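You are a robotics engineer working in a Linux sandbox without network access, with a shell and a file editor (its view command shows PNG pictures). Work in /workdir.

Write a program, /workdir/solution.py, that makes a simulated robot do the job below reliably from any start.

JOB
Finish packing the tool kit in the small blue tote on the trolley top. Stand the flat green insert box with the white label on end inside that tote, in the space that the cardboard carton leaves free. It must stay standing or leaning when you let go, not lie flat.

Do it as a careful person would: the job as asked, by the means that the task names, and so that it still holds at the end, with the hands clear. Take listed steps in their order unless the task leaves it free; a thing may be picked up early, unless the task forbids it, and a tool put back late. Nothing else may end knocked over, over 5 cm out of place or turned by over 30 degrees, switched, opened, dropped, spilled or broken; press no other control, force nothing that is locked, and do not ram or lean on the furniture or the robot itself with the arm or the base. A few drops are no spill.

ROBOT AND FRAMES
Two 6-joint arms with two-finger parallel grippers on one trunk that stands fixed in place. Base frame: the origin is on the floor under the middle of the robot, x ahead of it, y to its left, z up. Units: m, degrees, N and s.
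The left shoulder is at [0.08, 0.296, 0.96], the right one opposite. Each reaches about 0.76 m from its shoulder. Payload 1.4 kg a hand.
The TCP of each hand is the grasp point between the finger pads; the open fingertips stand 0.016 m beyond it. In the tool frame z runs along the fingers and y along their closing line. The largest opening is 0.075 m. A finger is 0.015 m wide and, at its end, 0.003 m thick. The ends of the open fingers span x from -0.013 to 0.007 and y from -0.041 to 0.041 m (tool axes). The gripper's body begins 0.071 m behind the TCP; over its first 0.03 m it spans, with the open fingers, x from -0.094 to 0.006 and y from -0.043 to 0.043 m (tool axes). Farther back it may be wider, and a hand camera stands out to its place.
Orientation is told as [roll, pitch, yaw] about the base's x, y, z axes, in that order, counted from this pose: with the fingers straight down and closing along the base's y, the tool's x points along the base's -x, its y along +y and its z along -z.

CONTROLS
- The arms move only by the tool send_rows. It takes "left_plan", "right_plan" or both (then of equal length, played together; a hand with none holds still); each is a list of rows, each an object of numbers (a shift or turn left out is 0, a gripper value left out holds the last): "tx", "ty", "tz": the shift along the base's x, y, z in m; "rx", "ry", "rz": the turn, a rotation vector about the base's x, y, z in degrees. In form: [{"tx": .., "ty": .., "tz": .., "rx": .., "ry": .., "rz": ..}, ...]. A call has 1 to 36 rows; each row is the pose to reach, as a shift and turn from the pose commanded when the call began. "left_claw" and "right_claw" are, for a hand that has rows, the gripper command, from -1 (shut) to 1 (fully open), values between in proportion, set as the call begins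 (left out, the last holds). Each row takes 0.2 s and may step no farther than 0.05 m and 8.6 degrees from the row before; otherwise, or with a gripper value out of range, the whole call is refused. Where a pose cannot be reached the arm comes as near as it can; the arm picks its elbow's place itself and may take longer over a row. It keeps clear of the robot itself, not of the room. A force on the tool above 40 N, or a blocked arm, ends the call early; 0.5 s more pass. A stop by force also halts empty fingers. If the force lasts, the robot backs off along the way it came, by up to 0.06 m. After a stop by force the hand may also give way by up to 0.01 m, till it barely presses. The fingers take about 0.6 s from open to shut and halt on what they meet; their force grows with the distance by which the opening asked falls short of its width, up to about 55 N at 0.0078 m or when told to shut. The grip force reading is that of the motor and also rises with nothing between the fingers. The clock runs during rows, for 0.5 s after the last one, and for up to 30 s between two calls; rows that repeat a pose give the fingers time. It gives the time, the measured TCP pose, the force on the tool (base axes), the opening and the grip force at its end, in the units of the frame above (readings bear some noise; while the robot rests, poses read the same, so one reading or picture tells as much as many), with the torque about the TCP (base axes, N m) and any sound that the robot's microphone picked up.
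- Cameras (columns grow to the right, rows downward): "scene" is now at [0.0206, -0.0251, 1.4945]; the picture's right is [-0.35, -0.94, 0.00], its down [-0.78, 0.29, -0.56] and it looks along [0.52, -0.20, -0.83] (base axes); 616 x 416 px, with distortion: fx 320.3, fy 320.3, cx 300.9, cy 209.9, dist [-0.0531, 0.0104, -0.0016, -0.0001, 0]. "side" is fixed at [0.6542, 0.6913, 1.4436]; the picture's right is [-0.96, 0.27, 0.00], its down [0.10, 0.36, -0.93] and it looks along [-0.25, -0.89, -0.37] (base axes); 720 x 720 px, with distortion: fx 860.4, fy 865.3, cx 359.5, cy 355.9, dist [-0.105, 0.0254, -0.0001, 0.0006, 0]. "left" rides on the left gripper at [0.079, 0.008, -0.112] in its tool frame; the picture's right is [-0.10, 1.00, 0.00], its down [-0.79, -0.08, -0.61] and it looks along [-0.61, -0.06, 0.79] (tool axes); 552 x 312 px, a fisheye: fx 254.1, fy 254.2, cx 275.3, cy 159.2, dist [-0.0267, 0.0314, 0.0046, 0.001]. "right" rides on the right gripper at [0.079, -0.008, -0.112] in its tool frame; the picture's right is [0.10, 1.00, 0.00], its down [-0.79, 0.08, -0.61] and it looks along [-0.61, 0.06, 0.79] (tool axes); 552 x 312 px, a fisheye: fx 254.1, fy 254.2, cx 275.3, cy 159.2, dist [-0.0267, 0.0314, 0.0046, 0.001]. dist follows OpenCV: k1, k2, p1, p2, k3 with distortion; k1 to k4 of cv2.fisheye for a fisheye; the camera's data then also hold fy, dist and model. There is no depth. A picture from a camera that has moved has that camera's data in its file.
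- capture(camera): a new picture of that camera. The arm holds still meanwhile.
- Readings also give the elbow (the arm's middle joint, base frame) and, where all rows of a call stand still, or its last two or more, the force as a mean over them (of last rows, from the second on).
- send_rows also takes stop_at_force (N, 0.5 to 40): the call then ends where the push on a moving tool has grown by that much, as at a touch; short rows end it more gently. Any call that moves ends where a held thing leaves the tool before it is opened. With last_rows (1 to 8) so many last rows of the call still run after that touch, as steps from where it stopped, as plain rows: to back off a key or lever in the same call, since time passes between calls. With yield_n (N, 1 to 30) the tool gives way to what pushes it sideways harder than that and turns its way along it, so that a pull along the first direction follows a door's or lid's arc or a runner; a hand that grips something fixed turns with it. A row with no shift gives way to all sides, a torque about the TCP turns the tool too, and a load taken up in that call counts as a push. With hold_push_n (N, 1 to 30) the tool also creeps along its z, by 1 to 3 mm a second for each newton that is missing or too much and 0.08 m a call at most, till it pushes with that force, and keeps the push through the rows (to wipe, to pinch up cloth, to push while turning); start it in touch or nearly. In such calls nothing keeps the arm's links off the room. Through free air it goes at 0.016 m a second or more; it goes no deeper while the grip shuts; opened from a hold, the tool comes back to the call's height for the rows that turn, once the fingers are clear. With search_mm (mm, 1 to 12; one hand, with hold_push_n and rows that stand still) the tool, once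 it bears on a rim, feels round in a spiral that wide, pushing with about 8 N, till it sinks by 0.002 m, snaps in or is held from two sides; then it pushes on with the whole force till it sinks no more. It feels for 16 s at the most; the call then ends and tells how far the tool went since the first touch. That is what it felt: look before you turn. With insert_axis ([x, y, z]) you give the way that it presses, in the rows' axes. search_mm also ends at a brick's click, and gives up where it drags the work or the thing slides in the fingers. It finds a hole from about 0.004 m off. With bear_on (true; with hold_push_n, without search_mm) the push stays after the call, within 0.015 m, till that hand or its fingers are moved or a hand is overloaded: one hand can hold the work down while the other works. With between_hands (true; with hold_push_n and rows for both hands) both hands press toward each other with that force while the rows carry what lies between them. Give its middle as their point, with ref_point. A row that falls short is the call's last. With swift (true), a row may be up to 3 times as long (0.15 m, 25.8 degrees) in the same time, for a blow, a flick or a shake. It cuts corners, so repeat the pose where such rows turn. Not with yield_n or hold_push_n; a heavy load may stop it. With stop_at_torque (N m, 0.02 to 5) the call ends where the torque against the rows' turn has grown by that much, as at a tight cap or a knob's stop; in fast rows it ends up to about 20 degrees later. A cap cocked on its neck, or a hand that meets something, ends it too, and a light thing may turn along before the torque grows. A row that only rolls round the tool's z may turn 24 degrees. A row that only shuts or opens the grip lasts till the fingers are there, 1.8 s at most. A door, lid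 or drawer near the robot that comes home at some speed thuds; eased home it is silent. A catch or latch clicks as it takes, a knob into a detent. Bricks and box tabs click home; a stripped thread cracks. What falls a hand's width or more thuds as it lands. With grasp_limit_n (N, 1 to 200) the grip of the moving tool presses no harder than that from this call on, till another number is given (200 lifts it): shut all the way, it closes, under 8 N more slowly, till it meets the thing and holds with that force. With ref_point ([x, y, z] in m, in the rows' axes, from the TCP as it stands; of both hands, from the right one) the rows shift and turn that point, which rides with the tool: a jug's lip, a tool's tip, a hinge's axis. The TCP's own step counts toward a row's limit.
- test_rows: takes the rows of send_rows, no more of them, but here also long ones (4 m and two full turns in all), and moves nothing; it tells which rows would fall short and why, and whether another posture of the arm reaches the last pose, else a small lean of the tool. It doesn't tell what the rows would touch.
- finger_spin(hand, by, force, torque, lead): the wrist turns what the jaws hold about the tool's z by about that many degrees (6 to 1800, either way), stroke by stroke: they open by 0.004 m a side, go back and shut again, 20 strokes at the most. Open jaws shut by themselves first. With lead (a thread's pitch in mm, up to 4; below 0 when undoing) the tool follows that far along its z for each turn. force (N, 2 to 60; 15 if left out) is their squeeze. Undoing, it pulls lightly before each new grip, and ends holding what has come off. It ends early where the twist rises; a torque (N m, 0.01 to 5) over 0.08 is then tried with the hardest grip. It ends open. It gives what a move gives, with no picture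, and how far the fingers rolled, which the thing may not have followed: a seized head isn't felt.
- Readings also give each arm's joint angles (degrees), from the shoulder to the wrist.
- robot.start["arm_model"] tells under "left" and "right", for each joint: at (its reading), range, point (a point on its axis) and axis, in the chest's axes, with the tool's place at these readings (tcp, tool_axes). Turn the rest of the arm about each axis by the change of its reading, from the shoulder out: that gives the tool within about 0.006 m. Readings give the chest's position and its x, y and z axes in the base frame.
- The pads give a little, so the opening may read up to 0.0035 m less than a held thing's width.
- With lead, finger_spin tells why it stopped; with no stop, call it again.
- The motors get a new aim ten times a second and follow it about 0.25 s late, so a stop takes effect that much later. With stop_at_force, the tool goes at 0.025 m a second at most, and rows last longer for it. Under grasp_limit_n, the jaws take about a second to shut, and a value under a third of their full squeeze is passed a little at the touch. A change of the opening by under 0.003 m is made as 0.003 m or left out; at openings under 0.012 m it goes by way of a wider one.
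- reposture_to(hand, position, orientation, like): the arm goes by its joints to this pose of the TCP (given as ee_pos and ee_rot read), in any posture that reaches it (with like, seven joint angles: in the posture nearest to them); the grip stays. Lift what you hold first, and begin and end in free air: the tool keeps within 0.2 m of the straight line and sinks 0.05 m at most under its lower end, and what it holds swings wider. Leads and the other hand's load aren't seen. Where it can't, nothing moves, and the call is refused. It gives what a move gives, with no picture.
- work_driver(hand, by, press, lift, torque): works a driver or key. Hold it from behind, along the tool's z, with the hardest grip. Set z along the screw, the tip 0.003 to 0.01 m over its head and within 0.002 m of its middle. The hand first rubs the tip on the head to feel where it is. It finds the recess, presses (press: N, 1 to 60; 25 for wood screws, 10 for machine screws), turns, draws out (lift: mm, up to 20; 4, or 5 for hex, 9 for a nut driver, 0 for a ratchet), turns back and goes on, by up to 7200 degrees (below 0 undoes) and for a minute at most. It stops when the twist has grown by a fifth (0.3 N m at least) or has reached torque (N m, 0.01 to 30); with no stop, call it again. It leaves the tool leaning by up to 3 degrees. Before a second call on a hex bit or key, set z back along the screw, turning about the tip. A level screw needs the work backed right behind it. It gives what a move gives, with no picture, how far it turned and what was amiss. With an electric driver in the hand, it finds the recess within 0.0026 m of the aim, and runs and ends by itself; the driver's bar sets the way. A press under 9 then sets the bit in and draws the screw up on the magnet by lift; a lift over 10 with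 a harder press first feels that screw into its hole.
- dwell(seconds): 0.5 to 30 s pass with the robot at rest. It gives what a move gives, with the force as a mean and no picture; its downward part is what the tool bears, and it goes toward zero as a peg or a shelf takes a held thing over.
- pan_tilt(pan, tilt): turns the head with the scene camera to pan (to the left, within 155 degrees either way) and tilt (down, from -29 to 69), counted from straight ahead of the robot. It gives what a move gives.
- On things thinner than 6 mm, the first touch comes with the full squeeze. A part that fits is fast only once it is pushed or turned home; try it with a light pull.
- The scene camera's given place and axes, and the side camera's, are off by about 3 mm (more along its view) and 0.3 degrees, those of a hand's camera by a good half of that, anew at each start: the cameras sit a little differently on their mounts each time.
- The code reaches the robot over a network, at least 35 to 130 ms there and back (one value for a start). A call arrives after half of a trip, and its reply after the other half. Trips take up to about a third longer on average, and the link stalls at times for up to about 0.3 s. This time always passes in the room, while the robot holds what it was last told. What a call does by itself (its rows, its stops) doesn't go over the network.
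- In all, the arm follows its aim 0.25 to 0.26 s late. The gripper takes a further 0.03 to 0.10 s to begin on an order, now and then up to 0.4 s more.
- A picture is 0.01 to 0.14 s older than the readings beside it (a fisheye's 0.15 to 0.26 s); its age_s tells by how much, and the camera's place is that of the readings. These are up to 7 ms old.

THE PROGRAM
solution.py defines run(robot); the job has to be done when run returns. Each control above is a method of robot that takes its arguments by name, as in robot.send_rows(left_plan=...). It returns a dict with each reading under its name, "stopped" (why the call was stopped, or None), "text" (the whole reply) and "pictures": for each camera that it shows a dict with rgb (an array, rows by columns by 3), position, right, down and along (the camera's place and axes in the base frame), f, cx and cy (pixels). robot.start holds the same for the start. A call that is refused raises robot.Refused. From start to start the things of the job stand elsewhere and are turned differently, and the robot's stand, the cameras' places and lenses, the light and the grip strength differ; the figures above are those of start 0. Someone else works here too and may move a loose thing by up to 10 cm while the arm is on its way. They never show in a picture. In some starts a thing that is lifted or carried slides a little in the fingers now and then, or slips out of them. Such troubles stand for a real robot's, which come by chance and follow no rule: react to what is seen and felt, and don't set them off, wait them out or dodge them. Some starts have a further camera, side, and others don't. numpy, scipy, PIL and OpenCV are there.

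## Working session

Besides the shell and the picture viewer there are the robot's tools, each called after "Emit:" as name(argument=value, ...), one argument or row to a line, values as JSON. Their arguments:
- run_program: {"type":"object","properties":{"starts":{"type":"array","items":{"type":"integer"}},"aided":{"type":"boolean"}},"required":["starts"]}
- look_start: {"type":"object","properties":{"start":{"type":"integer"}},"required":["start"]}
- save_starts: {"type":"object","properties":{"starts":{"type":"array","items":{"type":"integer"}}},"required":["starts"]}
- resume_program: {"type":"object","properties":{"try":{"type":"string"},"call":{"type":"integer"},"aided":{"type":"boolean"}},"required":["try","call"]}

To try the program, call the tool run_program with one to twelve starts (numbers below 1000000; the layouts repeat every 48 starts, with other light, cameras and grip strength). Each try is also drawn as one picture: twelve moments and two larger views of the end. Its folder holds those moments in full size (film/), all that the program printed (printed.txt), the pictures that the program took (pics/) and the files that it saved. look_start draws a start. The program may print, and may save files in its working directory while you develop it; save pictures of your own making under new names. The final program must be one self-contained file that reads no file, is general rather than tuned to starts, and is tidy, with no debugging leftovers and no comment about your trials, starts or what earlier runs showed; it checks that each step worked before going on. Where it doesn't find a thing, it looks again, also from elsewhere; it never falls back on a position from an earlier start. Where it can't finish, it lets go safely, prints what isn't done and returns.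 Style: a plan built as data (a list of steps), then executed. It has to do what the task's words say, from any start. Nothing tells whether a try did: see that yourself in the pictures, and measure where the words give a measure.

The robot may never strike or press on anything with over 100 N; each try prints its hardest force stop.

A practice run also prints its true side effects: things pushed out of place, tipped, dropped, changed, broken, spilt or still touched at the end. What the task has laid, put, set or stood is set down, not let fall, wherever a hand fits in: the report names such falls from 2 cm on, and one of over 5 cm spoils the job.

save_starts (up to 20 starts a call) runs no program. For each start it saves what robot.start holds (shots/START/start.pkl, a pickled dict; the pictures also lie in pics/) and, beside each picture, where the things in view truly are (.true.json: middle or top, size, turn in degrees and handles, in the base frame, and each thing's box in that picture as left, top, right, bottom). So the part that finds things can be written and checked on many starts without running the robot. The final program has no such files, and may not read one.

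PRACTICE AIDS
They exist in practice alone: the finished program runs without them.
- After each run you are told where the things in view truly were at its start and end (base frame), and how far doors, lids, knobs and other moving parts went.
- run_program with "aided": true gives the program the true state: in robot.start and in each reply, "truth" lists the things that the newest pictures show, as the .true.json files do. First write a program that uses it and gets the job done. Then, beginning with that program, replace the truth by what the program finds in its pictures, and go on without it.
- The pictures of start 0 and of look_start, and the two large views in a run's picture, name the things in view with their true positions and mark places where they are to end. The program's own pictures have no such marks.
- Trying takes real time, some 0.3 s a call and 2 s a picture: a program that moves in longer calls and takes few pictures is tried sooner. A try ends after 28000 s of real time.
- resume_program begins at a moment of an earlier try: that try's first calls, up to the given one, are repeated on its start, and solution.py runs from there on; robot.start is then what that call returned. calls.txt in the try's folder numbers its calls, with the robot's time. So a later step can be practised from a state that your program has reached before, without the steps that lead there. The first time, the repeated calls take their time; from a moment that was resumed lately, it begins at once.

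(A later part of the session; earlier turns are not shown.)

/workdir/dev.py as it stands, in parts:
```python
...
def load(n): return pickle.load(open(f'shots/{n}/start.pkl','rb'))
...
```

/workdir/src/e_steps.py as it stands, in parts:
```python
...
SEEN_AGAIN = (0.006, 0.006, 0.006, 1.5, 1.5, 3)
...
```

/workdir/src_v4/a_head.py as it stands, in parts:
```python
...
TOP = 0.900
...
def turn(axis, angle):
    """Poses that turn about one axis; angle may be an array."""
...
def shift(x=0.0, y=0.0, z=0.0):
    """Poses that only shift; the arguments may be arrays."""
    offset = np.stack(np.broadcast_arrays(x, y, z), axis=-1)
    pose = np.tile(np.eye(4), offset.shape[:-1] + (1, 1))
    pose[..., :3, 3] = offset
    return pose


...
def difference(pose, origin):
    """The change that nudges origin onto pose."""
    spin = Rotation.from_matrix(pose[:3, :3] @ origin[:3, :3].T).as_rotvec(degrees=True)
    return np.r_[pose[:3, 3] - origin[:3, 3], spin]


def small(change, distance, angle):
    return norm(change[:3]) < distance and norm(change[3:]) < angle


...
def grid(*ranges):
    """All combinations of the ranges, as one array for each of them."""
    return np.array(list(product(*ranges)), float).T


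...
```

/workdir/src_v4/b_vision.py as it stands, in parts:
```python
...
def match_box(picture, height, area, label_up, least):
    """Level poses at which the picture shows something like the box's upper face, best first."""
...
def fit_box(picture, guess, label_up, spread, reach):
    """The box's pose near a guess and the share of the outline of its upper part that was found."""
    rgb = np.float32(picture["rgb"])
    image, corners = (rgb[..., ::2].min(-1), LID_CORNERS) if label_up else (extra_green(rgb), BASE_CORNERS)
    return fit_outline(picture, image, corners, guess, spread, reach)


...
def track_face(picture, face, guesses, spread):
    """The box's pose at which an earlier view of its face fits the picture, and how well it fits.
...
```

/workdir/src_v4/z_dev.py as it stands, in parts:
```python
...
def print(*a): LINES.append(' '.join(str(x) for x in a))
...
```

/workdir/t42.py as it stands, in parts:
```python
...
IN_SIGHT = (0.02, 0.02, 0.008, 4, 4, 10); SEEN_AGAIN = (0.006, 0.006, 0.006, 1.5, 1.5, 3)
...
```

```bash
cd /workdir && cat > t42v.py <<'E'
def pick(picture,box,label_up,guesses,w=4):
    fits = [fit_box(picture, guess, label_up, IN_SIGHT, 10) for guess in guesses]
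    seen, share = max(fits, key=lambda fit: fit[1] - norm(difference(fit[0], box)*(w,w,w,0.01,0.01,0.01)))
    return seen,share, share>=0.6 and small(difference(seen, box), 0.03, 15)
def matched(picture,box,label_up):
    x, y, _ = box[:3, 3]
    return [guess if guess[:3, 0] @ box[:3, 0] > 0 else guess @ turn("z", 180) for height in (TOP, TOP - 0.01, TOP + 0.01) for guess in match_box(picture, height, (x - 0.1, x + 0.1, y - 0.1, y + 0.1), label_up, 0.4)]
def sight1(picture,box,label_up):
    return pick(picture,box,label_up,matched(picture,box,label_up)+list(shift(z=np.arange(-0.018,0.019,0.006))@box))
def sight2(picture,box,label_up):
    eye=np.asarray(picture['position']); G=[box]
    for g in matched(picture,box,label_up):
        ray=g[:3,3]-eye; G+=[g,shift(*ray*(norm(box[:3,3]-eye)/norm(ray)-1))@g]
    return pick(picture,box,label_up,G)
def sight3(picture,box,label_up):
    right,down=np.asarray(picture['right']),np.asarray(picture['down'])
    a,b=grid(*[np.linspace(-0.018,0.018,5)]*2)
    return pick(picture,box,label_up,shift(*(np.outer(right,a)+np.outer(down,b)))@box)
def track1(picture,face,seen):
    new,fit=track_face(picture,face,shift(z=(0,-0.004,0.004,-0.008,0.008))@seen,SEEN_AGAIN)
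    return new,fit, fit>=0.6 and norm((new-seen)[:3,3])<0.015
E
export OMP_NUM_THREADS=1; python t42.py sight1 track1; python t42.py sight2 track1
```

```text
85 8_start155 carry True 13 stage 2 FAIL 0.57 [ 14.   4. -17.   0.   2.  -2.] moved 0.0 first [ -3.   0. -15.]
197 2_start209 drag True 8 stage 1 ok 0.96 [ 10.   7. -10.  -1.   3.  -2.] moved 0.049 first [ 13.   7. -15.]
260 8_start107 carry True 26 stage 2 FAIL 0.54 [  6.  -1. -14.   1.   3.   1.] moved 0.0 first [ -6.  -3. -13.]
261 8_start107 carry True 55 stage 4 FAIL 0.52 [ 13.   5. -16.   2.   2.   0.] moved 0.0 first [ -5.  -3. -14.]
299 8_start263 drag True 116 stage 1 FAIL 0.38 [-8. 17. 18.  2.  4.  4.] moved 0.0 first [ 6. -1. 14.]
302 8_start263 hook True 168 stage 1 FAIL 0.57 [11.  6. 10.  2. -0.  6.] moved 0.0 first [8. 5. 2.]
328 8_start359 hook True 45 stage 0 FAIL 0.46 [-9.  9. -2.  0. -0. -1.] moved 0.0 first [-9.  9. -2.]
bad 7 of 350 137s
85 8_start155 carry True 13 stage 2 FAIL 0.57 [ 14.   4. -17.   0.   2.  -2.] moved 0.0 first [ -3.   0. -15.]
197 2_start209 drag True 8 stage 1 ok 0.95 [-3. 12. -5. -3.  5. -3.] moved 0.049 first [-3. 11. -6.]
260 8_start107 carry True 26 stage 2 FAIL 0.54 [  6.  -1. -14.   1.   3.   1.] moved 0.0 first [ -6.  -3. -13.]
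261 8_start107 carry True 55 stage 4 FAIL 0.52 [ 14.   5. -16.   2.   2.   0.] moved 0.0 first [ -5.  -3. -14.]
299 8_start263 drag True 116 stage 1 FAIL 0.40 [ 2. 13. 12.  1.  2.  4.] moved 0.0 first [17. -6.  8.]
302 8_start263 hook True 168 stage 1 FAIL 0.57 [11.  6. 10.  2. -0.  6.] moved 0.0 first [8. 5. 2.]
328 8_start359 hook True 45 stage 0 FAIL 0.69 [27. 26. 20. -0. -0. -2.] moved 0.0 first [27. 26. 20.]
bad 7 of 350 134s
```

```bash
cd /workdir && cat >> t42v.py <<'E'
def track2(picture,face,seen):
    new,fit=track_face(picture,face,shift(z=(0,-0.004,0.004,-0.008,0.008,-0.012,0.012))@seen,SEEN_AGAIN)
    return new,fit, fit>=0.6 and norm((new-seen)[:3,3])<0.02
E
export OMP_NUM_THREADS=1; python t42.py sight3 track2; python - <<'E'
import pickle,numpy as np
np.set_printoptions(precision=1,suppress=True)
S=pickle.load(open('/tmp/seq.pkl','rb'))
A,B,C=(pickle.load(open(f'/tmp/res_{n}.pkl','rb')) for n in ('sight0_track0','sight1_track1','sight3_track2'))
for nm,R in (('1',B),('3',C)):
  for k,(a,b) in enumerate(zip(A,R)):
    if a[-1][0] and b[-1][0] and np.abs(a[-1][2]-b[-1][2])[:3].max()>0.003: print(nm,k,S[k]['run'],S[k]['kind'],S[k]['up'],'%.2f %.2f'%(a[0][1],a[-1][1]),a[-1][2]*(1e3,1e3,1e3,1,1,1),'| %.2f %.2f'%(b[0][1],b[-1][1]),b[-1][2]*(1e3,1e3,1e3,1,1,1))
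E
```

```text
85 8_start155 carry True 13 stage 2 FAIL 0.57 [ 14.   4. -17.   0.   2.  -2.] moved 0.0 first [ -3.   0. -15.]
156 1_start148 carry True 39 stage 0 ok 0.88 [ -8. -27.  -2.  -5.   4.   1.] moved 0.078 first [ -8. -27.  -2.]
197 2_start209 drag True 8 stage 1 ok 0.95 [-3. 12. -5. -3.  5. -3.] moved 0.049 first [-2. 11. -7.]
209 7_start167 hook True 6 stage 0 FAIL 1.00 [29. 14.  2.  2. -2.  1.] moved 0.0 first [29. 14.  2.]
226 7_start215 hook True 14 stage 0 FAIL 1.00 [28. 13.  1.  2. -2.  2.] moved 0.0 first [28. 13.  1.]
254 7_start71 hook True 6 stage 0 FAIL 1.00 [28. 19.  3.  1. -2.  2.] moved 0.0 first [28. 19.  3.]
260 8_start107 carry True 26 stage 2 FAIL 0.54 [  6.  -1. -14.   1.   3.   1.] moved 0.0 first [ -6.  -4. -13.]
261 8_start107 carry True 55 stage 4 FAIL 0.52 [ 13.   5. -16.   2.   2.   0.] moved 0.0 first [ -5.  -3. -14.]
302 8_start263 hook True 168 stage 1 FAIL 0.57 [11.  6. 10.  2. -0.  6.] moved 0.0 first [8. 5. 2.]
326 8_start359 hook True 16 stage 0 FAIL 1.00 [ 6.  6. 30.  1. -6.  1.] moved 0.0 first [ 6.  6. 30.]
bad 10 of 350 142s
1 15 016_start54 carry True 0.97 0.96 [-3.7 -1.8  1.6 -0.1 -0.8  4.5] | 0.98 0.95 [-6.8  0.1  2.4 -1.2 -0.8  3.8]
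1 51 017_start65 drag True 0.96 0.98 [-5.6  1.1 -5.2 -3.9  5.3 -5.9] | 1.00 0.98 [-0.7 -6.1 -8.3  1.8 -0.1 -1.1]
1 54 017_start65 drag True 0.95 0.98 [-7.9  2.  -5.3 -3.7  6.6 -4.5] | 0.98 0.98 [  5.7  -2.9 -12.2  -2.2   4.   -3.9]
1 63 017_start65 drag True 0.95 0.98 [-10.9  -1.   -3.5  -0.7   1.2  -3.9] | 1.00 0.98 [-0.3 -2.7 -7.4 -3.1  3.3 -5.5]
1 89 018_start65 drag True 0.98 0.98 [-6.4  1.6 -6.3 -4.2  5.5 -5.2] | 1.00 0.98 [  6.4  -4.2 -12.2  -2.2   3.5  -3.3]
1 90 018_start65 drag True 0.98 0.98 [-8.   3.4 -5.7 -3.8  6.1 -4.7] | 1.00 0.98 [  5.6  -1.7 -12.4  -2.2   3.8  -3.7]
1 92 018_start65 carry True 0.97 0.92 [-7.5 -8.2 -2.4  0.  -0.1  0.2] | 0.97 0.92 [-9.5 -3.8 -1.8 -0.7  0.4 -0.7]
1 112 019_start108 carry True 0.89 0.92 [-4.4 10.2 -3.3 -1.7  0.4 -0.3] | 1.00 0.94 [ 3.3 17.3 -7.2 -0.7 -1.1 -1.2]
1 120 019_start161 hook True 0.98 0.96 [-9.5  1.2 -2.4 -0.4  2.7 -1.6] | 0.98 0.97 [-1.4  0.5 -7.9  1.1 -0.3 -1.4]
1 125 019_start97 carry True 0.98 0.94 [ 6.9 -0.5 -2.1 -0.4 -0.  -2. ] | 1.00 0.94 [ 3.8 -0.3 -1.8 -1.3 -1.  -2.5]
1 163 021_start150 carry True 0.96 0.93 [ -0.3 -11.3   0.1  -0.4  -0.4   5.1] | 0.98 0.93 [  4.8 -13.8  -0.5   0.8   0.3   6.2]
1 175 022_start156 carry True 0.97 0.91 [-7.7 10.3 -3.6 -0.3  0.4  1.1] | 0.98 0.92 [-4.9 13.6 -3.6 -1.6  0.9  1.4]
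1 227 027_start215 hook True 0.84 0.98 [ 2.2  7.7  7.3 -5.3 -3.7 -1.9] | 1.00 0.98 [-3.3  2.4 10.5  0.4 -3.8  0.5]
1 228 027_start215 hook True 0.81 0.98 [ 2.6  7.8  7.2 -5.1 -3.7 -2. ] | 1.00 0.97 [-3.3  2.3 10.7  0.7 -3.6  0.7]
1 230 027_start215 drag True 0.97 0.98 [  6.4 -13.5  11.2  -0.1   2.7  -4.5] | 1.00 0.98 [-0.  -9.9 13.1 -0.1 -2.2 -2. ]
1 257 027_start71 carry True 0.98 0.94 [ 8.3 12.5 12.1 -1.6 -5.6  0. ] | 1.00 0.93 [ 4.   7.6 12.5 -0.1 -5.2  1. ]
1 268 028_start113 hook True 0.98 0.94 [-7.   4.7 -0.7 -0.1  2.2 -2.9] | 0.98 0.94 [ 1.4  3.3 -4.5  0.9  0.2 -2.4]
1 278 028_start119 carry True 1.00 0.95 [ 5.2 27.8  9.1 -0.4 -4.8  4.2] | 1.00 0.96 [ 2.3 21.2  9.5  1.1 -4.5  5.5]
1 287 028_start23 hook True 0.88 0.98 [ 6.7 -6.6 12.1  3.3 -0.7  2.8] | 1.00 0.97 [ 1.5 -5.2 13.2  0.4 -3.4  0.6]
1 288 028_start23 carry True 1.00 0.94 [ 4.8 12.5 10.6  0.  -3.3  2.2] | 1.00 0.94 [ 2.2  9.  10.2  1.4 -4.   1.8]
1 301 028_start263 drag True 0.94 0.99 [ 5.9  0.2 17.2 -0.9  1.9 -1.3] | 1.00 0.99 [ 1.   1.2 17.8 -0.6 -2.7  1.2]
1 304 028_start263 drag True 0.95 0.98 [ 1.8 -4.  12.8  0.2  2.9 -0.3] | 0.98 0.98 [-2.6 -2.3 13.5 -0.5 -1.9  0.8]
1 306 028_start263 hook True 1.00 0.97 [ 8.5  2.8  6.3 -0.  -0.9  1.9] | 1.00 0.96 [-1.7  0.1  9.5 -0.6 -2.8  0.9]
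1 313 028_start311 drag True 1.00 0.97 [-9.8 -4.3 17.  -0.2 -3.2  3.8] | 1.00 0.98 [ 6.2 -0.9 12.6  0.8 -1.5  5.1]
1 314 028_start311 hook True 0.86 0.86 [-7.4 -8.2 12.6 -0.3  2.7 -1.9] | 0.97 0.97 [ 2.7 -5.1  7.3  0.3 -0.8  0.3]
1 316 028_start311 hook True 0.88 0.98 [-5.6 -9.2 13.1  1.6  1.1  1.1] | 1.00 0.99 [ 3.6 -3.7  8.8  0.7 -1.9  0.8]
1 332 028_start359 hook True 0.78 0.78 [13.1 13.2  5.3  6.  -0.4  8.1] | 1.00 1.00 [13.8  3.4 10.3  0.8 -4.4  3.9]
1 334 028_start359 hook True 0.78 0.78 [20.9 18.5  4.   7.  -3.1  8.9] | 1.00 1.00 [14.3  6.  11.8  0.9 -4.9  1.4]
1 339 028_start65 drag True 1.00 0.98 [-12.    0.7  -5.1  -0.4   2.1  -2.8] | 1.00 0.98 [ 0.1 -4.3 -9.9  1.7  0.3 -0.5]
1 340 028_start65 drag True 0.97 0.99 [-9.3  2.6 -5.3 -3.4  7.  -2.6] | 1.00 0.99 [-13.1   1.3  -4.7  -0.6   2.2  -1.8]
1 341 028_start65 drag True 0.94 0.98 [-11.1   0.8  -3.6  -0.8   0.9  -4.1] | 0.98 0.97 [  8.2  -3.  -10.3  -1.8   2.4  -4. ]
3 0 016_start48 carry True 0.94 0.97 [ 4.3 -5.  -0.4 -0.3 -2.3  4.1] | 0.98 0.97 [ 9.2 -3.3 -0.5 -1.4  2.3  4.3]
3 15 016_start54 carry True 0.97 0.96 [-3.7 -1.8  1.6 -0.1 -0.8  4.5] | 0.97 0.95 [-6.7  0.1  2.4 -1.3 -0.7  3.8]
3 40 017_start60 carry True 1.00 0.94 [-0.2 11.8 -2.7 -1.7  0.5 -0.9] | 1.00 0.94 [-3.   8.3 -2.7 -0.1  0.2 -1.4]
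3 44 017_start62 carry True 1.00 0.97 [-4.1  2.1  3.9 -0.6 -1.2 -2.4] | 1.00 0.97 [ 1.9  3.4  3.2 -0.1  2.2 -2.1]
3 51 017_start65 drag True 0.96 0.98 [-5.6  1.1 -5.2 -3.9  5.3 -5.9] | 1.00 0.98 [  7.5  -4.7 -11.   -2.    3.3  -4. ]
3 53 017_start65 drag True 0.98 0.98 [-12.8   0.4  -5.3  -0.3   2.4  -2.4] | 0.97 0.99 [ -0.   -4.3 -10.5   1.6   0.5  -0.6]
3 54 017_start65 drag True 0.95 0.98 [-7.9  2.  -5.3 -3.7  6.6 -4.5] | 0.98 0.98 [  5.3  -2.9 -11.9  -2.    4.1  -3.7]
3 56 017_start65 drag True 1.00 0.98 [-12.4  -0.8  -5.5  -0.6   1.6  -4.2] | 0.98 0.98 [-2.7 -0.6 -9.2 -3.8  3.2 -6.8]
3 57 017_start65 drag True 1.00 0.98 [-12.8  -0.9  -7.8  -0.8   1.9  -4.3] | 1.00 0.98 [  9.8  -9.8 -16.5  -1.2   2.3  -4.4]
3 58 017_start65 drag True 0.97 0.97 [-1.6 -2.8 -7.3 -4.   2.7 -6.4] | 0.98 0.97 [ 10.7 -12.6 -12.   -1.1   1.3  -3.7]
3 60 017_start65 drag True 0.97 0.96 [-1.1 -2.7 -6.2 -3.9  2.4 -6.1] | 0.98 0.96 [ 10.2 -12.7 -10.3  -1.    1.2  -3.1]
3 61 017_start65 drag True 0.95 0.98 [-10.7  -1.6  -3.9  -0.7   1.   -4.1] | 1.00 0.98 [ 12.  -11.5 -12.3  -1.    1.3  -3.9]
3 62 017_start65 drag True 0.97 0.98 [-10.   -1.9  -4.8  -0.9   1.1  -4.2] | 1.00 0.97 [ 11.5 -11.5 -13.1  -1.1   1.5  -3.8]
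3 63 017_start65 drag True 0.95 0.98 [-10.9  -1.   -3.5  -0.7   1.2  -3.9] | 1.00 0.98 [ 0.1 -2.8 -7.6 -3.2  3.1 -5.5]
3 89 018_start65 drag True 0.98 0.98 [-6.4  1.6 -6.3 -4.2  5.5 -5.2] | 1.00 0.98 [  6.3  -4.2 -12.2  -2.2   3.6  -3.3]
3 90 018_start65 drag True 0.98 0.98 [-8.   3.4 -5.7 -3.8  6.1 -4.7] | 1.00 0.98 [  5.6  -1.6 -12.4  -2.2   3.8  -3.5]
3 91 018_start65 hook True 0.98 0.96 [-12.9   1.9  -4.2   0.1   2.4  -3.1] | 0.98 0.96 [-6.   4.2 -8.   0.4  0.1 -4.6]
3 92 018_start65 carry True 0.97 0.92 [-7.5 -8.2 -2.4  0.  -0.1  0.2] | 0.97 0.92 [-9.  -4.3 -2.  -0.8  0.2 -0.8]
3 112 019_start108 carry True 0.89 0.92 [-4.4 10.2 -3.3 -1.7  0.4 -0.3] | 0.94 0.93 [-7.8  5.9 -2.9 -0.2  0.1 -0.9]
3 120 019_start161 hook True 0.98 0.96 [-9.5  1.2 -2.4 -0.4  2.7 -1.6] | 0.98 0.97 [-1.4  0.5 -7.9  1.1 -0.3 -1.4]
3 163 021_start150 carry True 0.96 0.93 [ -0.3 -11.3   0.1  -0.4  -0.4   5.1] | 0.98 0.93 [  4.8 -13.8  -0.5   0.8   0.3   6.2]
3 195 022_start203 carry True 1.00 0.85 [-3.8 -7.5 -7.3 -1.   3.2  1.3] | 1.00 0.89 [ 4.6 -8.9 -8.3 -1.3  4.7  1.5]
3 197 022_start209 drag True 0.98 0.96 [ 10.2   7.4 -10.   -1.2   3.2  -2.2] | 1.00 0.95 [-2.7 11.8 -4.8 -2.6  5.1 -3.2]
3 198 022_start209 hook True 1.00 0.96 [-9.3  8.5 -4.1 -0.8  2.8 -1. ] | 1.00 0.96 [  1.4   4.9 -10.1  -1.7   4.1  -1.9]
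3 205 027_start119 hook True 1.00 0.94 [ 5.4 16.3 10.1  0.3 -3.6  3.5] | 1.00 0.94 [-1.3 13.8 12.2  0.2 -3.6  3.1]
3 217 027_start200 carry True 1.00 0.85 [  2.2   4.5 -12.4  -0.4   3.4  -1.1] | 1.00 0.90 [  9.1   8.4 -13.9  -1.9   3.2  -1.8]
3 227 027_start215 hook True 0.84 0.98 [ 2.2  7.7  7.3 -5.3 -3.7 -1.9] | 1.00 0.98 [-3.2  2.4 10.5  0.5 -3.9  0.6]
3 228 027_start215 hook True 0.81 0.98 [ 2.6  7.8  7.2 -5.1 -3.7 -2. ] | 0.96 0.98 [8.3 4.4 2.8 4.3 0.3 1.3]
3 229 027_start215 drag True 1.00 0.97 [  3.1 -11.4  12.5  -0.1   2.9  -0.7] | 1.00 0.98 [-2.6 -9.1 13.9  0.1 -2.1  1.5]
3 230 027_start215 drag True 0.97 0.98 [  6.4 -13.5  11.2  -0.1   2.7  -4.5] | 1.00 0.98 [  0.2 -10.1  12.9  -0.1  -2.3  -2.1]
3 232 027_start215 drag True 0.92 0.97 [ 6.2 -4.3 14.4 -1.1  3.3  0.9] | 1.00 0.97 [ 17.7 -10.8   8.7  -1.2   0.6   0.6]
3 236 027_start23 hook True 0.84 0.93 [21.8 12.8  9.1 -4.6 -5.1 -6.2] | 0.98 0.89 [ 6.5  4.5 13.4  0.1 -3.9  0.6]
3 256 027_start71 hook True 0.88 0.99 [ 3.8 -5.1 15.7  0.2  1.7 -0.3] | 0.95 1.00 [12.  -4.6 12.  -0.  -0.9  1.5]
3 268 028_start113 hook True 0.98 0.94 [-7.   4.7 -0.7 -0.1  2.2 -2.9] | 0.98 0.94 [ 1.4  3.3 -4.5  0.9  0.2 -2.4]
3 273 028_start119 drag True 0.95 0.99 [ 6.2  7.2 14.9 -0.8  2.1 -1.4] | 0.97 0.99 [15.9 -4.4  9.3 -0.7 -0.9 -0.4]
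3 283 028_start215 hook True 0.98 0.97 [-5.6 -8.7 12.6 -0.8 -4.8  2.8] | 0.95 0.97 [ 2.6 -2.7 11.2 -2.6 -5.6  0.7]
3 286 028_start23 drag True 0.89 0.98 [ 6.7 -2.6 17.2  2.4  2.4 -0.8] | 1.00 0.98 [ 3.6 -1.2 17.   0.6 -2.6  0.8]
3 287 028_start23 hook True 0.88 0.98 [ 6.7 -6.6 12.1  3.3 -0.7  2.8] | 0.98 0.98 [18.1 -0.5  8.5  1.  -2.8  1.3]
3 288 028_start23 carry True 1.00 0.94 [ 4.8 12.5 10.6  0.  -3.3  2.2] | 1.00 0.94 [ 2.2  9.  10.2  1.4 -4.   1.8]
3 295 028_start263 drag True 0.94 0.99 [ 5.7 -3.9 17.2 -0.4  1.7 -2.4] | 1.00 0.99 [ 1.3 -2.4 17.7 -0.8 -2.8 -1.5]
3 297 028_start263 drag True 0.97 0.97 [10.7  3.3 11.7  1.4 -0.2  1.6] | 1.00 0.98 [20.3 10.8  7.5  0.2 -2.6  0.1]
3 300 028_start263 hook True 0.94 0.99 [ 5.5 -2.6  9.6  1.1  0.4  3.5] | 0.98 0.99 [15.3  4.   6.1  0.2 -1.6  2.3]
3 301 028_start263 drag True 0.94 0.99 [ 5.9  0.2 17.2 -0.9  1.9 -1.3] | 1.00 0.99 [14.2 -8.4 12.7 -0.3 -0.4  1.1]
3 303 028_start263 drag True 0.92 0.98 [ 5.6 -3.1 14.4  1.   2.6  1.9] | 1.00 0.99 [17.8  1.1  8.5  0.7 -0.2  2.7]
3 304 028_start263 drag True 0.95 0.98 [ 1.8 -4.  12.8  0.2  2.9 -0.3] | 1.00 0.98 [-2.9 -2.1 13.7 -0.3 -1.8  0.9]
3 311 028_start311 drag True 0.95 0.98 [-9.5 -8.6 15.3  1.1  2.2  1.9] | 1.00 0.98 [  0.4 -17.5   9.4   0.4  -0.4   1.9]
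3 313 028_start311 drag True 1.00 0.97 [-9.8 -4.3 17.  -0.2 -3.2  3.8] | 1.00 0.98 [ 6.2 -0.9 12.6  0.8 -1.5  5.1]
3 314 028_start311 hook True 0.86 0.86 [-7.4 -8.2 12.6 -0.3  2.7 -1.9] | 0.95 0.95 [ 2.8 -5.1  7.2  0.4 -0.8  0.4]
3 315 028_start311 drag True 0.91 0.98 [-6.4 -6.8 11.9  1.4  2.9 -0.1] | 1.00 0.98 [  3.5 -16.1   5.6   0.3  -0.   -1.2]
3 316 028_start311 hook True 0.88 0.98 [-5.6 -9.2 13.1  1.6  1.1  1.1] | 1.00 0.99 [ 3.7 -3.6  8.8  0.7 -1.9  0.8]
3 332 028_start359 hook True 0.78 0.78 [13.1 13.2  5.3  6.  -0.4  8.1] | 1.00 1.00 [13.6  3.4 10.4  0.8 -4.4  4. ]
3 334 028_start359 hook True 0.78 0.78 [20.9 18.5  4.   7.  -3.1  8.9] | 1.00 1.00 [14.3  6.  11.8  0.9 -4.9  1.4]
3 339 028_start65 drag True 1.00 0.98 [-12.    0.7  -5.1  -0.4   2.1  -2.8] | 1.00 0.98 [  7.9  -2.2 -12.1  -1.5   3.4  -2.9]
3 340 028_start65 drag True 0.97 0.99 [-9.3  2.6 -5.3 -3.4  7.  -2.6] | 0.97 0.99 [  5.3  -1.9 -12.8  -2.1   4.   -2.5]
3 341 028_start65 drag True 0.94 0.98 [-11.1   0.8  -3.6  -0.8   0.9  -4.1] | 0.98 0.97 [  8.3  -3.  -10.4  -1.8   2.3  -4.2]
3 342 028_start65 hook True 1.00 0.95 [-14.9   1.6  -2.9  -0.1   2.   -0.5] | 0.97 0.95 [-1.5  1.4 -7.4 -1.5  3.4 -0.6]
```

```bash
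cd /workdir; ls; wc -l src/*.py; cat src/a_head.py; cat src/c_arm.py
```

```text
cases.pkl
dev.py
exp.py
exp0.npy
final.pkl
final_v1.py
lg.py
lib0.py
lst.py
mk.sh
mkexp.py
mkfinal.sh
mont.py
nt.sh
o1.txt
o2.txt
pics
rel.py
runs
shots
solution.py
src
src_v1
src_v2
src_v3
src_v4
start0
t1.py
t10.py
t11.py
t12.py
t13.py
t14.py
t15.py
t16.py
t17.py
t18.py
t19.py
t2.py
t20.py
t21.py
t22.py
t23.py
t24.py
t25.py
t26.py
t3.py
t30.py
t31.py
t32.py
t33.py
t34.py
t35.py
t36.py
t37.py
t38.py
t39.py
t4.py
t40.py
t41.py
t42.py
t42v.py
t5.py
t6.py
t7.py
t8.py
t9.py
v_t34.png
v_t38.png
v_t40.png
   94 src/a_head.py
  334 src/b_vision.py
  262 src/c_arm.py
  220 src/d_plan.py
  398 src/e_steps.py
   37 src/z_dev.py
   43 src/z_exp.py
   22 src/z_tmp.py
 1410 total
"""Stand the insert box on end in the tote, leaning on a wall beside the carton.

The right hand takes the lying box across its width near one end, tips it
upright, sets its foot on the tote's floor and lets it lean on the wall. A box
that lies where this grip is out of reach is first dragged nearer or set down
again at a better place. Each round looks, chooses a move and runs its plan, a
list of steps (see the end of the file), until the box is seen to stand.

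Poses are 4 x 4 matrices in the base frame. Units are metres and degrees.
"""
from collections import namedtuple
from itertools import product

import cv2
import numpy as np
from numpy.linalg import inv, norm
from scipy.spatial.transform import Rotation

# The work place. The box's frame has x along it and z out of its label.
TOP = 0.900
BOX = np.array([0.096, 0.040, 0.013])
LID = np.array([0.094, 0.038, 0.0055])
TOTE = np.array([0.200, 0.140, 0.100])
RIM = np.array([0.208, 0.148, 0.008])
TOTE_INSIDE = np.array([0.194, 0.134])
TOTE_FLOOR = TOP + 0.005
CARTON_HEIGHT = 0.040


# ---------------------------------------------------------------- geometry

def turn(axis, angle):
    """Poses that turn about one axis; angle may be an array."""
    a = np.radians(angle)
    i, j = {"x": (1, 2), "y": (2, 0), "z": (0, 1)}[axis]
    pose = np.tile(np.eye(4), np.shape(a) + (1, 1))
    pose[..., i, i] = pose[..., j, j] = np.cos(a)
    pose[..., j, i] = np.sin(a)
    pose[..., i, j] = -np.sin(a)
    return pose


def shift(x=0.0, y=0.0, z=0.0):
    """Poses that only shift; the arguments may be arrays."""
    offset = np.stack(np.broadcast_arrays(x, y, z), axis=-1)
    pose = np.tile(np.eye(4), offset.shape[:-1] + (1, 1))
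    pose[..., :3, 3] = offset
    return pose


def place(pose, points):
    """Points given in a frame (or in many), told in its parent frame."""
    return points @ np.swapaxes(pose[..., :3, :3], -1, -2) + pose[..., None, :3, 3]


def nudged(pose, change):
    """The pose shifted by change[:3] and turned on the spot by change[3:]."""
    new = pose.copy()
    new[:3, :3] = Rotation.from_rotvec(change[3:], degrees=True).as_matrix() @ pose[:3, :3]
    new[:3, 3] += change[:3]
    return new


def difference(pose, origin):
    """The change that nudges origin onto pose."""
    spin = Rotation.from_matrix(pose[:3, :3] @ origin[:3, :3].T).as_rotvec(degrees=True)
    return np.r_[pose[:3, 3] - origin[:3, 3], spin]


def small(change, distance, angle):
    return norm(change[:3]) < distance and norm(change[3:]) < angle


def between(start, goal, count):
    """Poses on the straight way from start to goal, both included."""
    change = difference(goal, start)
    return np.array([nudged(start, change * share) for share in np.linspace(0, 1, count)])


def grid(*ranges):
    """All combinations of the ranges, as one array for each of them."""
    return np.array(list(product(*ranges)), float).T


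def cuboid(size, centre=(0, 0, 0)):
    """The four lower and the four upper corners."""
    ring = [(-1, -1), (1, -1), (1, 1), (-1, 1)]
    return np.array([(x, y, z) for z in (-1, 1) for x, y in ring]) * np.divide(size, 2) + centre


def lowest_corner(box):
    return place(box, cuboid(BOX))[:, 2].min()


# ------------------------------------------------------ the arm and its room

# The right arm: its shoulder, its links, the wrist in the tool's frame and the joints' ranges.
BASE = np.array([0.06, -0.30, 0.96])
SHOULDER_OUT = 0.02
LINKS = np.array([0.264, 0.2523, 0.074])
ELBOW_BEND = 13.76
LEAST_ELBOW = 30
WRIST = np.array([-0.044, 0.0, -0.1663])
JOINT_RANGE = np.array([[-148, -88, 2, -88, 2, -118], [173, 118, 175, 88, 178, 118]])
TIP = 0.016
FULL_OPENING = 0.075

# The joints are soft: a tool bears on something if its command lies well below it and it feels a push.
FREE_PUSH, LIGHT_PUSH = 0.012, 0.005
BEARING_FORCE = 4.5

BOX_POINTS = grid(np.linspace(-0.5, 0.5, 9), (-0.5, 0.5), (-0.5, 0.5)).T * BOX


def arm_chain(joints):
    """Tool poses, places of the elbow and the two wrist joints, and the wrist's frames."""
    swing, shoulder, elbow, pitch, side, roll = np.moveaxis(joints, -1, 0)
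    slopes = np.radians(np.stack([shoulder, shoulder + elbow - ELBOW_BEND, shoulder + elbow + pitch], -1))
    out, up = np.cumsum(LINKS * np.sin(slopes), -1), np.cumsum(LINKS * np.cos(slopes), -1)
    knots = BASE + place(turn("z", swing), np.stack([SHOULDER_OUT + out, 0 * out, up], -1))
    wrist = turn("z", swing) @ turn("y", shoulder + elbow + pitch)
    wrist[..., :3, 3] = knots[..., 2, :]
    return wrist @ turn("x", side - 90) @ turn("z", roll) @ shift(*-WRIST), knots, wrist


def solve_arm(poses):
    """Joint angles for tool poses, and the ease of each: below 0 it is out of reach."""
    x, y, z = np.moveaxis(place(poses, WRIST[None])[..., 0, :] - BASE, -1, 0)
    swing = np.degrees(np.arctan2(y, x))
    m = turn("z", -swing) @ poses
    pitch = np.arctan2(m[..., 0, 2], m[..., 2, 2]) % (2 * np.pi)
    side = np.arcsin(np.clip(-m[..., 1, 2], -1, 1))
    roll = np.arctan2(m[..., 1, 0], m[..., 1, 1])
    upper, fore, stub = LINKS
    out, up = np.hypot(x, y) - SHOULDER_OUT - stub * np.sin(pitch), z - stub * np.cos(pitch)
    span = np.hypot(out, up)
    bend = np.arccos(np.clip((span ** 2 - upper ** 2 - fore ** 2) / (2 * upper * fore), -1, 1))
    shoulder = np.degrees(np.arctan2(out, up) - np.arctan2(fore * np.sin(bend), upper + fore * np.cos(bend)))
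    elbow = np.degrees(bend) + ELBOW_BEND
    joints = np.stack([swing, shoulder, elbow, np.degrees(pitch) - shoulder - elbow,
                       np.degrees(side) + 90, np.degrees(roll)], -1)
    to_stops = np.minimum(joints - JOINT_RANGE[0], JOINT_RANGE[1] - joints).min(-1)
    return joints, np.minimum(upper + fore - span, 0.002 * to_stops)


def unstretched(joints):
    """The joint angles with the arm drawn in from its full stretch, where it does not follow well."""
    return joints + max(0, LEAST_ELBOW - joints[2]) * np.array([0, -0.5, 1, -0.5, 0, 0])


def drawn_in(pose):
    """The tool pose, moved toward the shoulder if it would stretch the arm."""
    return arm_chain(unstretched(solve_arm(pose)[0]))[0]


def hand_balls(opening):
    """Balls (x, y, z, radius; tool frame) that cover the hand, the four at its tips first."""
    half = opening / 2
    wide = max(0.045, half + 0.026)
    tip = [(-0.009, 0.002, TIP), (0.007, 0.002, TIP),
           (0.007, 0.005, 0.006), (-0.016, 0.004, 0.007), (-0.022, 0.005, 0)]
    balls = [[(x, s * (half + y), z, 0) for x, y, z in tip for s in (-1, 1)]]
    for s in (-1, 1):
        balls += [np.linspace((0.007, s * (half + 0.009), -0.008, 0), (0.007, s * wide, -0.06, 0), 5),
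                  np.linspace((-0.031, s * (half + 0.007), -0.011, 0),
                              (-0.05, s * (half + 0.012), -0.033, 0), 3),
                  np.linspace((-0.07, s * (half + 0.015), -0.044, 0), (-0.095, s * wide, -0.055, 0), 3)]
        balls += [np.linspace((0.008, s * wide, z, 0), (-0.097, s * wide, z, 0), 8) for z in (-0.058, -0.08)]
    balls += [np.linspace((x, -0.03, -0.072, 0.01), (x, 0.03, -0.072, 0.01), 4) for x in (-0.002, -0.088)]
    balls += [np.linspace((-0.044, 0, -0.1, 0.033), (-0.044, 0, -0.17, 0.033), 4),
              np.linspace((-0.01, -0.004, -0.112, 0.008), (0.07, -0.008, -0.122, 0.008), 8),
              [(0.084, -0.008, -0.122, 0.021), (-0.088, 0, -0.105, 0.02)]]
    return np.concatenate(balls)


def outside(points, half):
    """Signed distance of points from a rectangle or cuboid round the origin."""
    beyond = np.abs(points) - half
    return norm(np.maximum(beyond, 0), axis=-1) + np.minimum(beyond.max(-1), 0)


class Room(namedtuple("Room", "top tote carton clutter tried", defaults=[()])):
    """The top's outline, the tote's pose, the carton's stretch in it and the other things on the top.

    tried lists the tool poses that were reached for since the last grasp.
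    """

    def on_top(self, point):
        """How far inside the edge of the top a point lies."""
        return cv2.pointPolygonTest(self.top, (float(point[0]), float(point[1])), True)

    def in_tote(self, point):
        return outside(place(inv(self.tote), point[None])[0, :2], TOTE[:2] / 2) < 0

    def distance(self, points):
        """Distance of points from the tote, the carton, the top's right side and the other things."""
        local = place(inv(self.tote), points)
        wall = np.maximum(outside(local[..., :2], RIM[:2] / 2), -outside(local[..., :2], TOTE_INSIDE / 2))
        above = local[..., 2] - TOTE[2]
        gaps = [np.where((wall > 0) & (above > 0), np.hypot(wall, above), np.maximum(wall, above)),
                outside(local - (np.mean(self.carton), 0, 0),
                        (np.ptp(self.carton) / 2, 0.035, TOTE_FLOOR - TOP + CARTON_HEIGHT)),
                points[..., 1] - self.top[:, 1].min() + 0.025]
        gaps += [outside(place(inv(pose), points), half) for pose, half in self.clutter]
        return np.min(gaps, axis=0)

    def box_gap(self, poses):
        """For poses of the box, its distance from the other things."""
        return self.distance(place(poses, BOX_POINTS)).min(-1)

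    def clearance(self, joints, opening, grip=None):
        """The least gap round the arm and the box in its grip; fingertips may touch the top."""
        tool, knots, wrist = arm_chain(joints)
        balls = hand_balls(opening)
        if grip is not None:
            balls = np.r_[balls, np.c_[place(inv(grip), BOX_POINTS), np.zeros(len(BOX_POINTS))]]
        share = np.linspace(0, 1, 5)[:, None]
        forearm = knots[..., 1:2, :] * (1 - share) + knots[..., :1, :] * share
        motor = place(wrist, np.array([(-0.045, 0, 0), (-0.07, 0, 0)]))
        points = np.concatenate([place(tool, balls[:, :3]), forearm, motor], -2)
        radii = np.r_[balls[:, 3], 0.05, 0.035, 0.035, 0.04, 0.06, 0.04, 0.04]
        height = points[..., 2] - TOP
        height[..., np.flatnonzero(norm(balls[:, :3], axis=1) < 0.075)] += 0.03
        return (np.minimum(self.distance(points), height) - radii).min(-1)

    def leeway(self, poses, opening):
        """For tool poses, the lesser of the clearance and the (scaled) ease of reach."""
        joints, ease = solve_arm(poses)
        ease, within = np.array(0.7 * ease), ease > 0
        ease[within] = np.minimum(ease[within], self.clearance(joints[within], opening))
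        return ease


def claw(opening):
    return 2 * opening / FULL_OPENING - 1


class Trouble(Exception):
    """A step did not work."""


class Hand:
    """The right arm, moved by rows, with its newest reading and how far its command lies below the tool."""

    def __init__(self, robot):
        self.robot = robot
        self.reading = robot.start
        self.push = 0.0

    @property
    def pose(self):
        roll, pitch, yaw = self.reading["right_ee_rot"]
        attitude = turn("z", yaw) @ turn("y", pitch) @ turn("x", roll) @ turn("y", 180)
        return shift(*self.reading["right_ee_pos"]) @ attitude

    @property
    def joints(self):
        return np.delete(self.reading["right_joint angles"], 2)

    @property
    def opening(self):
        return self.reading["right_gripper_width"]

    @property
    def upward_force(self):
        return self.reading["right_ft_force"][2]

    def follow(self, poses, **options):
        """Run through the poses; tells whether that went without a stop."""
        origin = self.pose
        for first in range(0, len(poses), 36):
            part = poses[first:first + 36]
            rows = [dict(zip(("tx", "ty", "tz", "rx", "ry", "rz"), difference(pose, origin).tolist()))
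                    for pose in part]
            self.reading = self.robot.send_rows(right_plan=rows, **options)
            if self.reading["stopped"]:
                self.push = 0.0
                return False
            origin = part[-1]
        self.push += (self.pose - origin)[2, 3]
        return True

    def glide(self, goal, stride=0.015, **options):
        """Go to a pose along a straight line."""
        goal = drawn_in(goal)
        change = difference(goal, self.pose)
        count = int(max(norm(change[:3]) / stride, norm(change[3:]) / 5)) + 1
        return self.follow(between(self.pose, goal, count + 1)[1:], **options)

    def ease_off(self):
        """Lighten the push on whatever the tool has come down on; tells whether it bears on something."""
        bears = self.push > FREE_PUSH and self.upward_force > BEARING_FORCE
        if bears:
            self.glide(shift(z=self.push - LIGHT_PUSH) @ self.pose)
        return bears

    def settle(self, goal, tolerance=0.0015, stride=0.015):
        """Go to a pose and make up for the joints' sag and friction, but go no lower than a touch."""
        aim = drawn_in(goal)
        for _ in range(5):
            if not self.glide(aim, stride):
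                raise Trouble(self.reading["stopped"])
            if self.ease_off():
                aim = shift(z=(self.pose - aim)[2, 3]) @ aim
            if small(difference(aim, self.pose), tolerance, 1.5):
                break
        if norm((goal - self.pose)[:3, 3]) > tolerance + 0.006:
            raise Trouble("the hand does not get to its place")

    def travel(self, room, joints, grip=None, **options):
        """Go to a set of joint angles, clear of what stands in the room."""
        poses = route(room, unstretched(self.joints), unstretched(joints), self.opening, grip)
        if not self.follow(poses, **options):
            raise Trouble(self.reading["stopped"])
        self.push = 0.0
        if norm((poses[-1] - self.pose)[:3, 3]) > 0.04:
            raise Trouble("the arm does not get to its place")

    def reposture(self, joints):
        """Go by the joints, which alone brings back an elbow that has bent the wrong way."""
        pose = arm_chain(joints)[0] @ turn("y", 180)
        self.reading = self.robot.reposture_to(
            hand="right", position=pose[:3, 3].tolist(), like=np.insert(joints, 2, 0).tolist(),
            orientation=Rotation.from_matrix(pose[:3, :3]).as_euler("xyz", degrees=True).tolist())

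    def jaws(self, opening, **options):
        self.follow([self.pose] * 4, right_claw=claw(opening), **options)

    def look(self, camera):
        return self.robot.capture(camera=camera)["pictures"][camera]


def route(room, start, goal, opening, grip=None):
    """Tool poses from one set of joint angles to another, arching over or round what is in the way."""
    t = np.linspace(0, 1, 121)[:, None]
    blend, arch = t * t * (3 - 2 * t), np.sin(np.pi * t)
    best = -np.inf, None
    for swing, lift in sorted(product((0, -8, -16), (0, 8, 16, 24, 34)), key=lambda way: way[1] - 2 * way[0]):
        joints = start + (goal - start) * blend + arch * (swing, -lift, 0, 0, 0, 0)
        gaps = room.clearance(joints, opening, grip) if room else np.ones(len(t))
        wanted = np.minimum(0.035, np.minimum(gaps[0] + 0.1 * t[:, 0], gaps[-1] + 0.1 * (1 - t[:, 0])))
        if (gaps - wanted).min() > best[0]:
            best = (gaps - wanted).min(), joints, gaps.min() - min(0.003, gaps[0], gaps[-1])
        if best[0] > -0.004:
            break
    if best[2] < -0.003:
        raise Trouble("no free way for the arm")
    poses = arm_chain(best[1])[0]
    moves = np.array([difference(b, a) for a, b in zip(poses, poses[1:])])
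    stride = 0.032 if grip is None else 0.02
    effort = np.maximum(norm(moves[:, :3], axis=1) / stride, norm(moves[:, 3:], axis=1) / 6.5)
    effort = np.r_[0, np.cumsum(effort + 0.03)]
    marks = np.linspace(0, effort[-1], int(effort[-1]) + 2)[1:]
    return arm_chain(np.stack([np.interp(marks, effort, angles) for angles in best[1].T], -1))[0]
```

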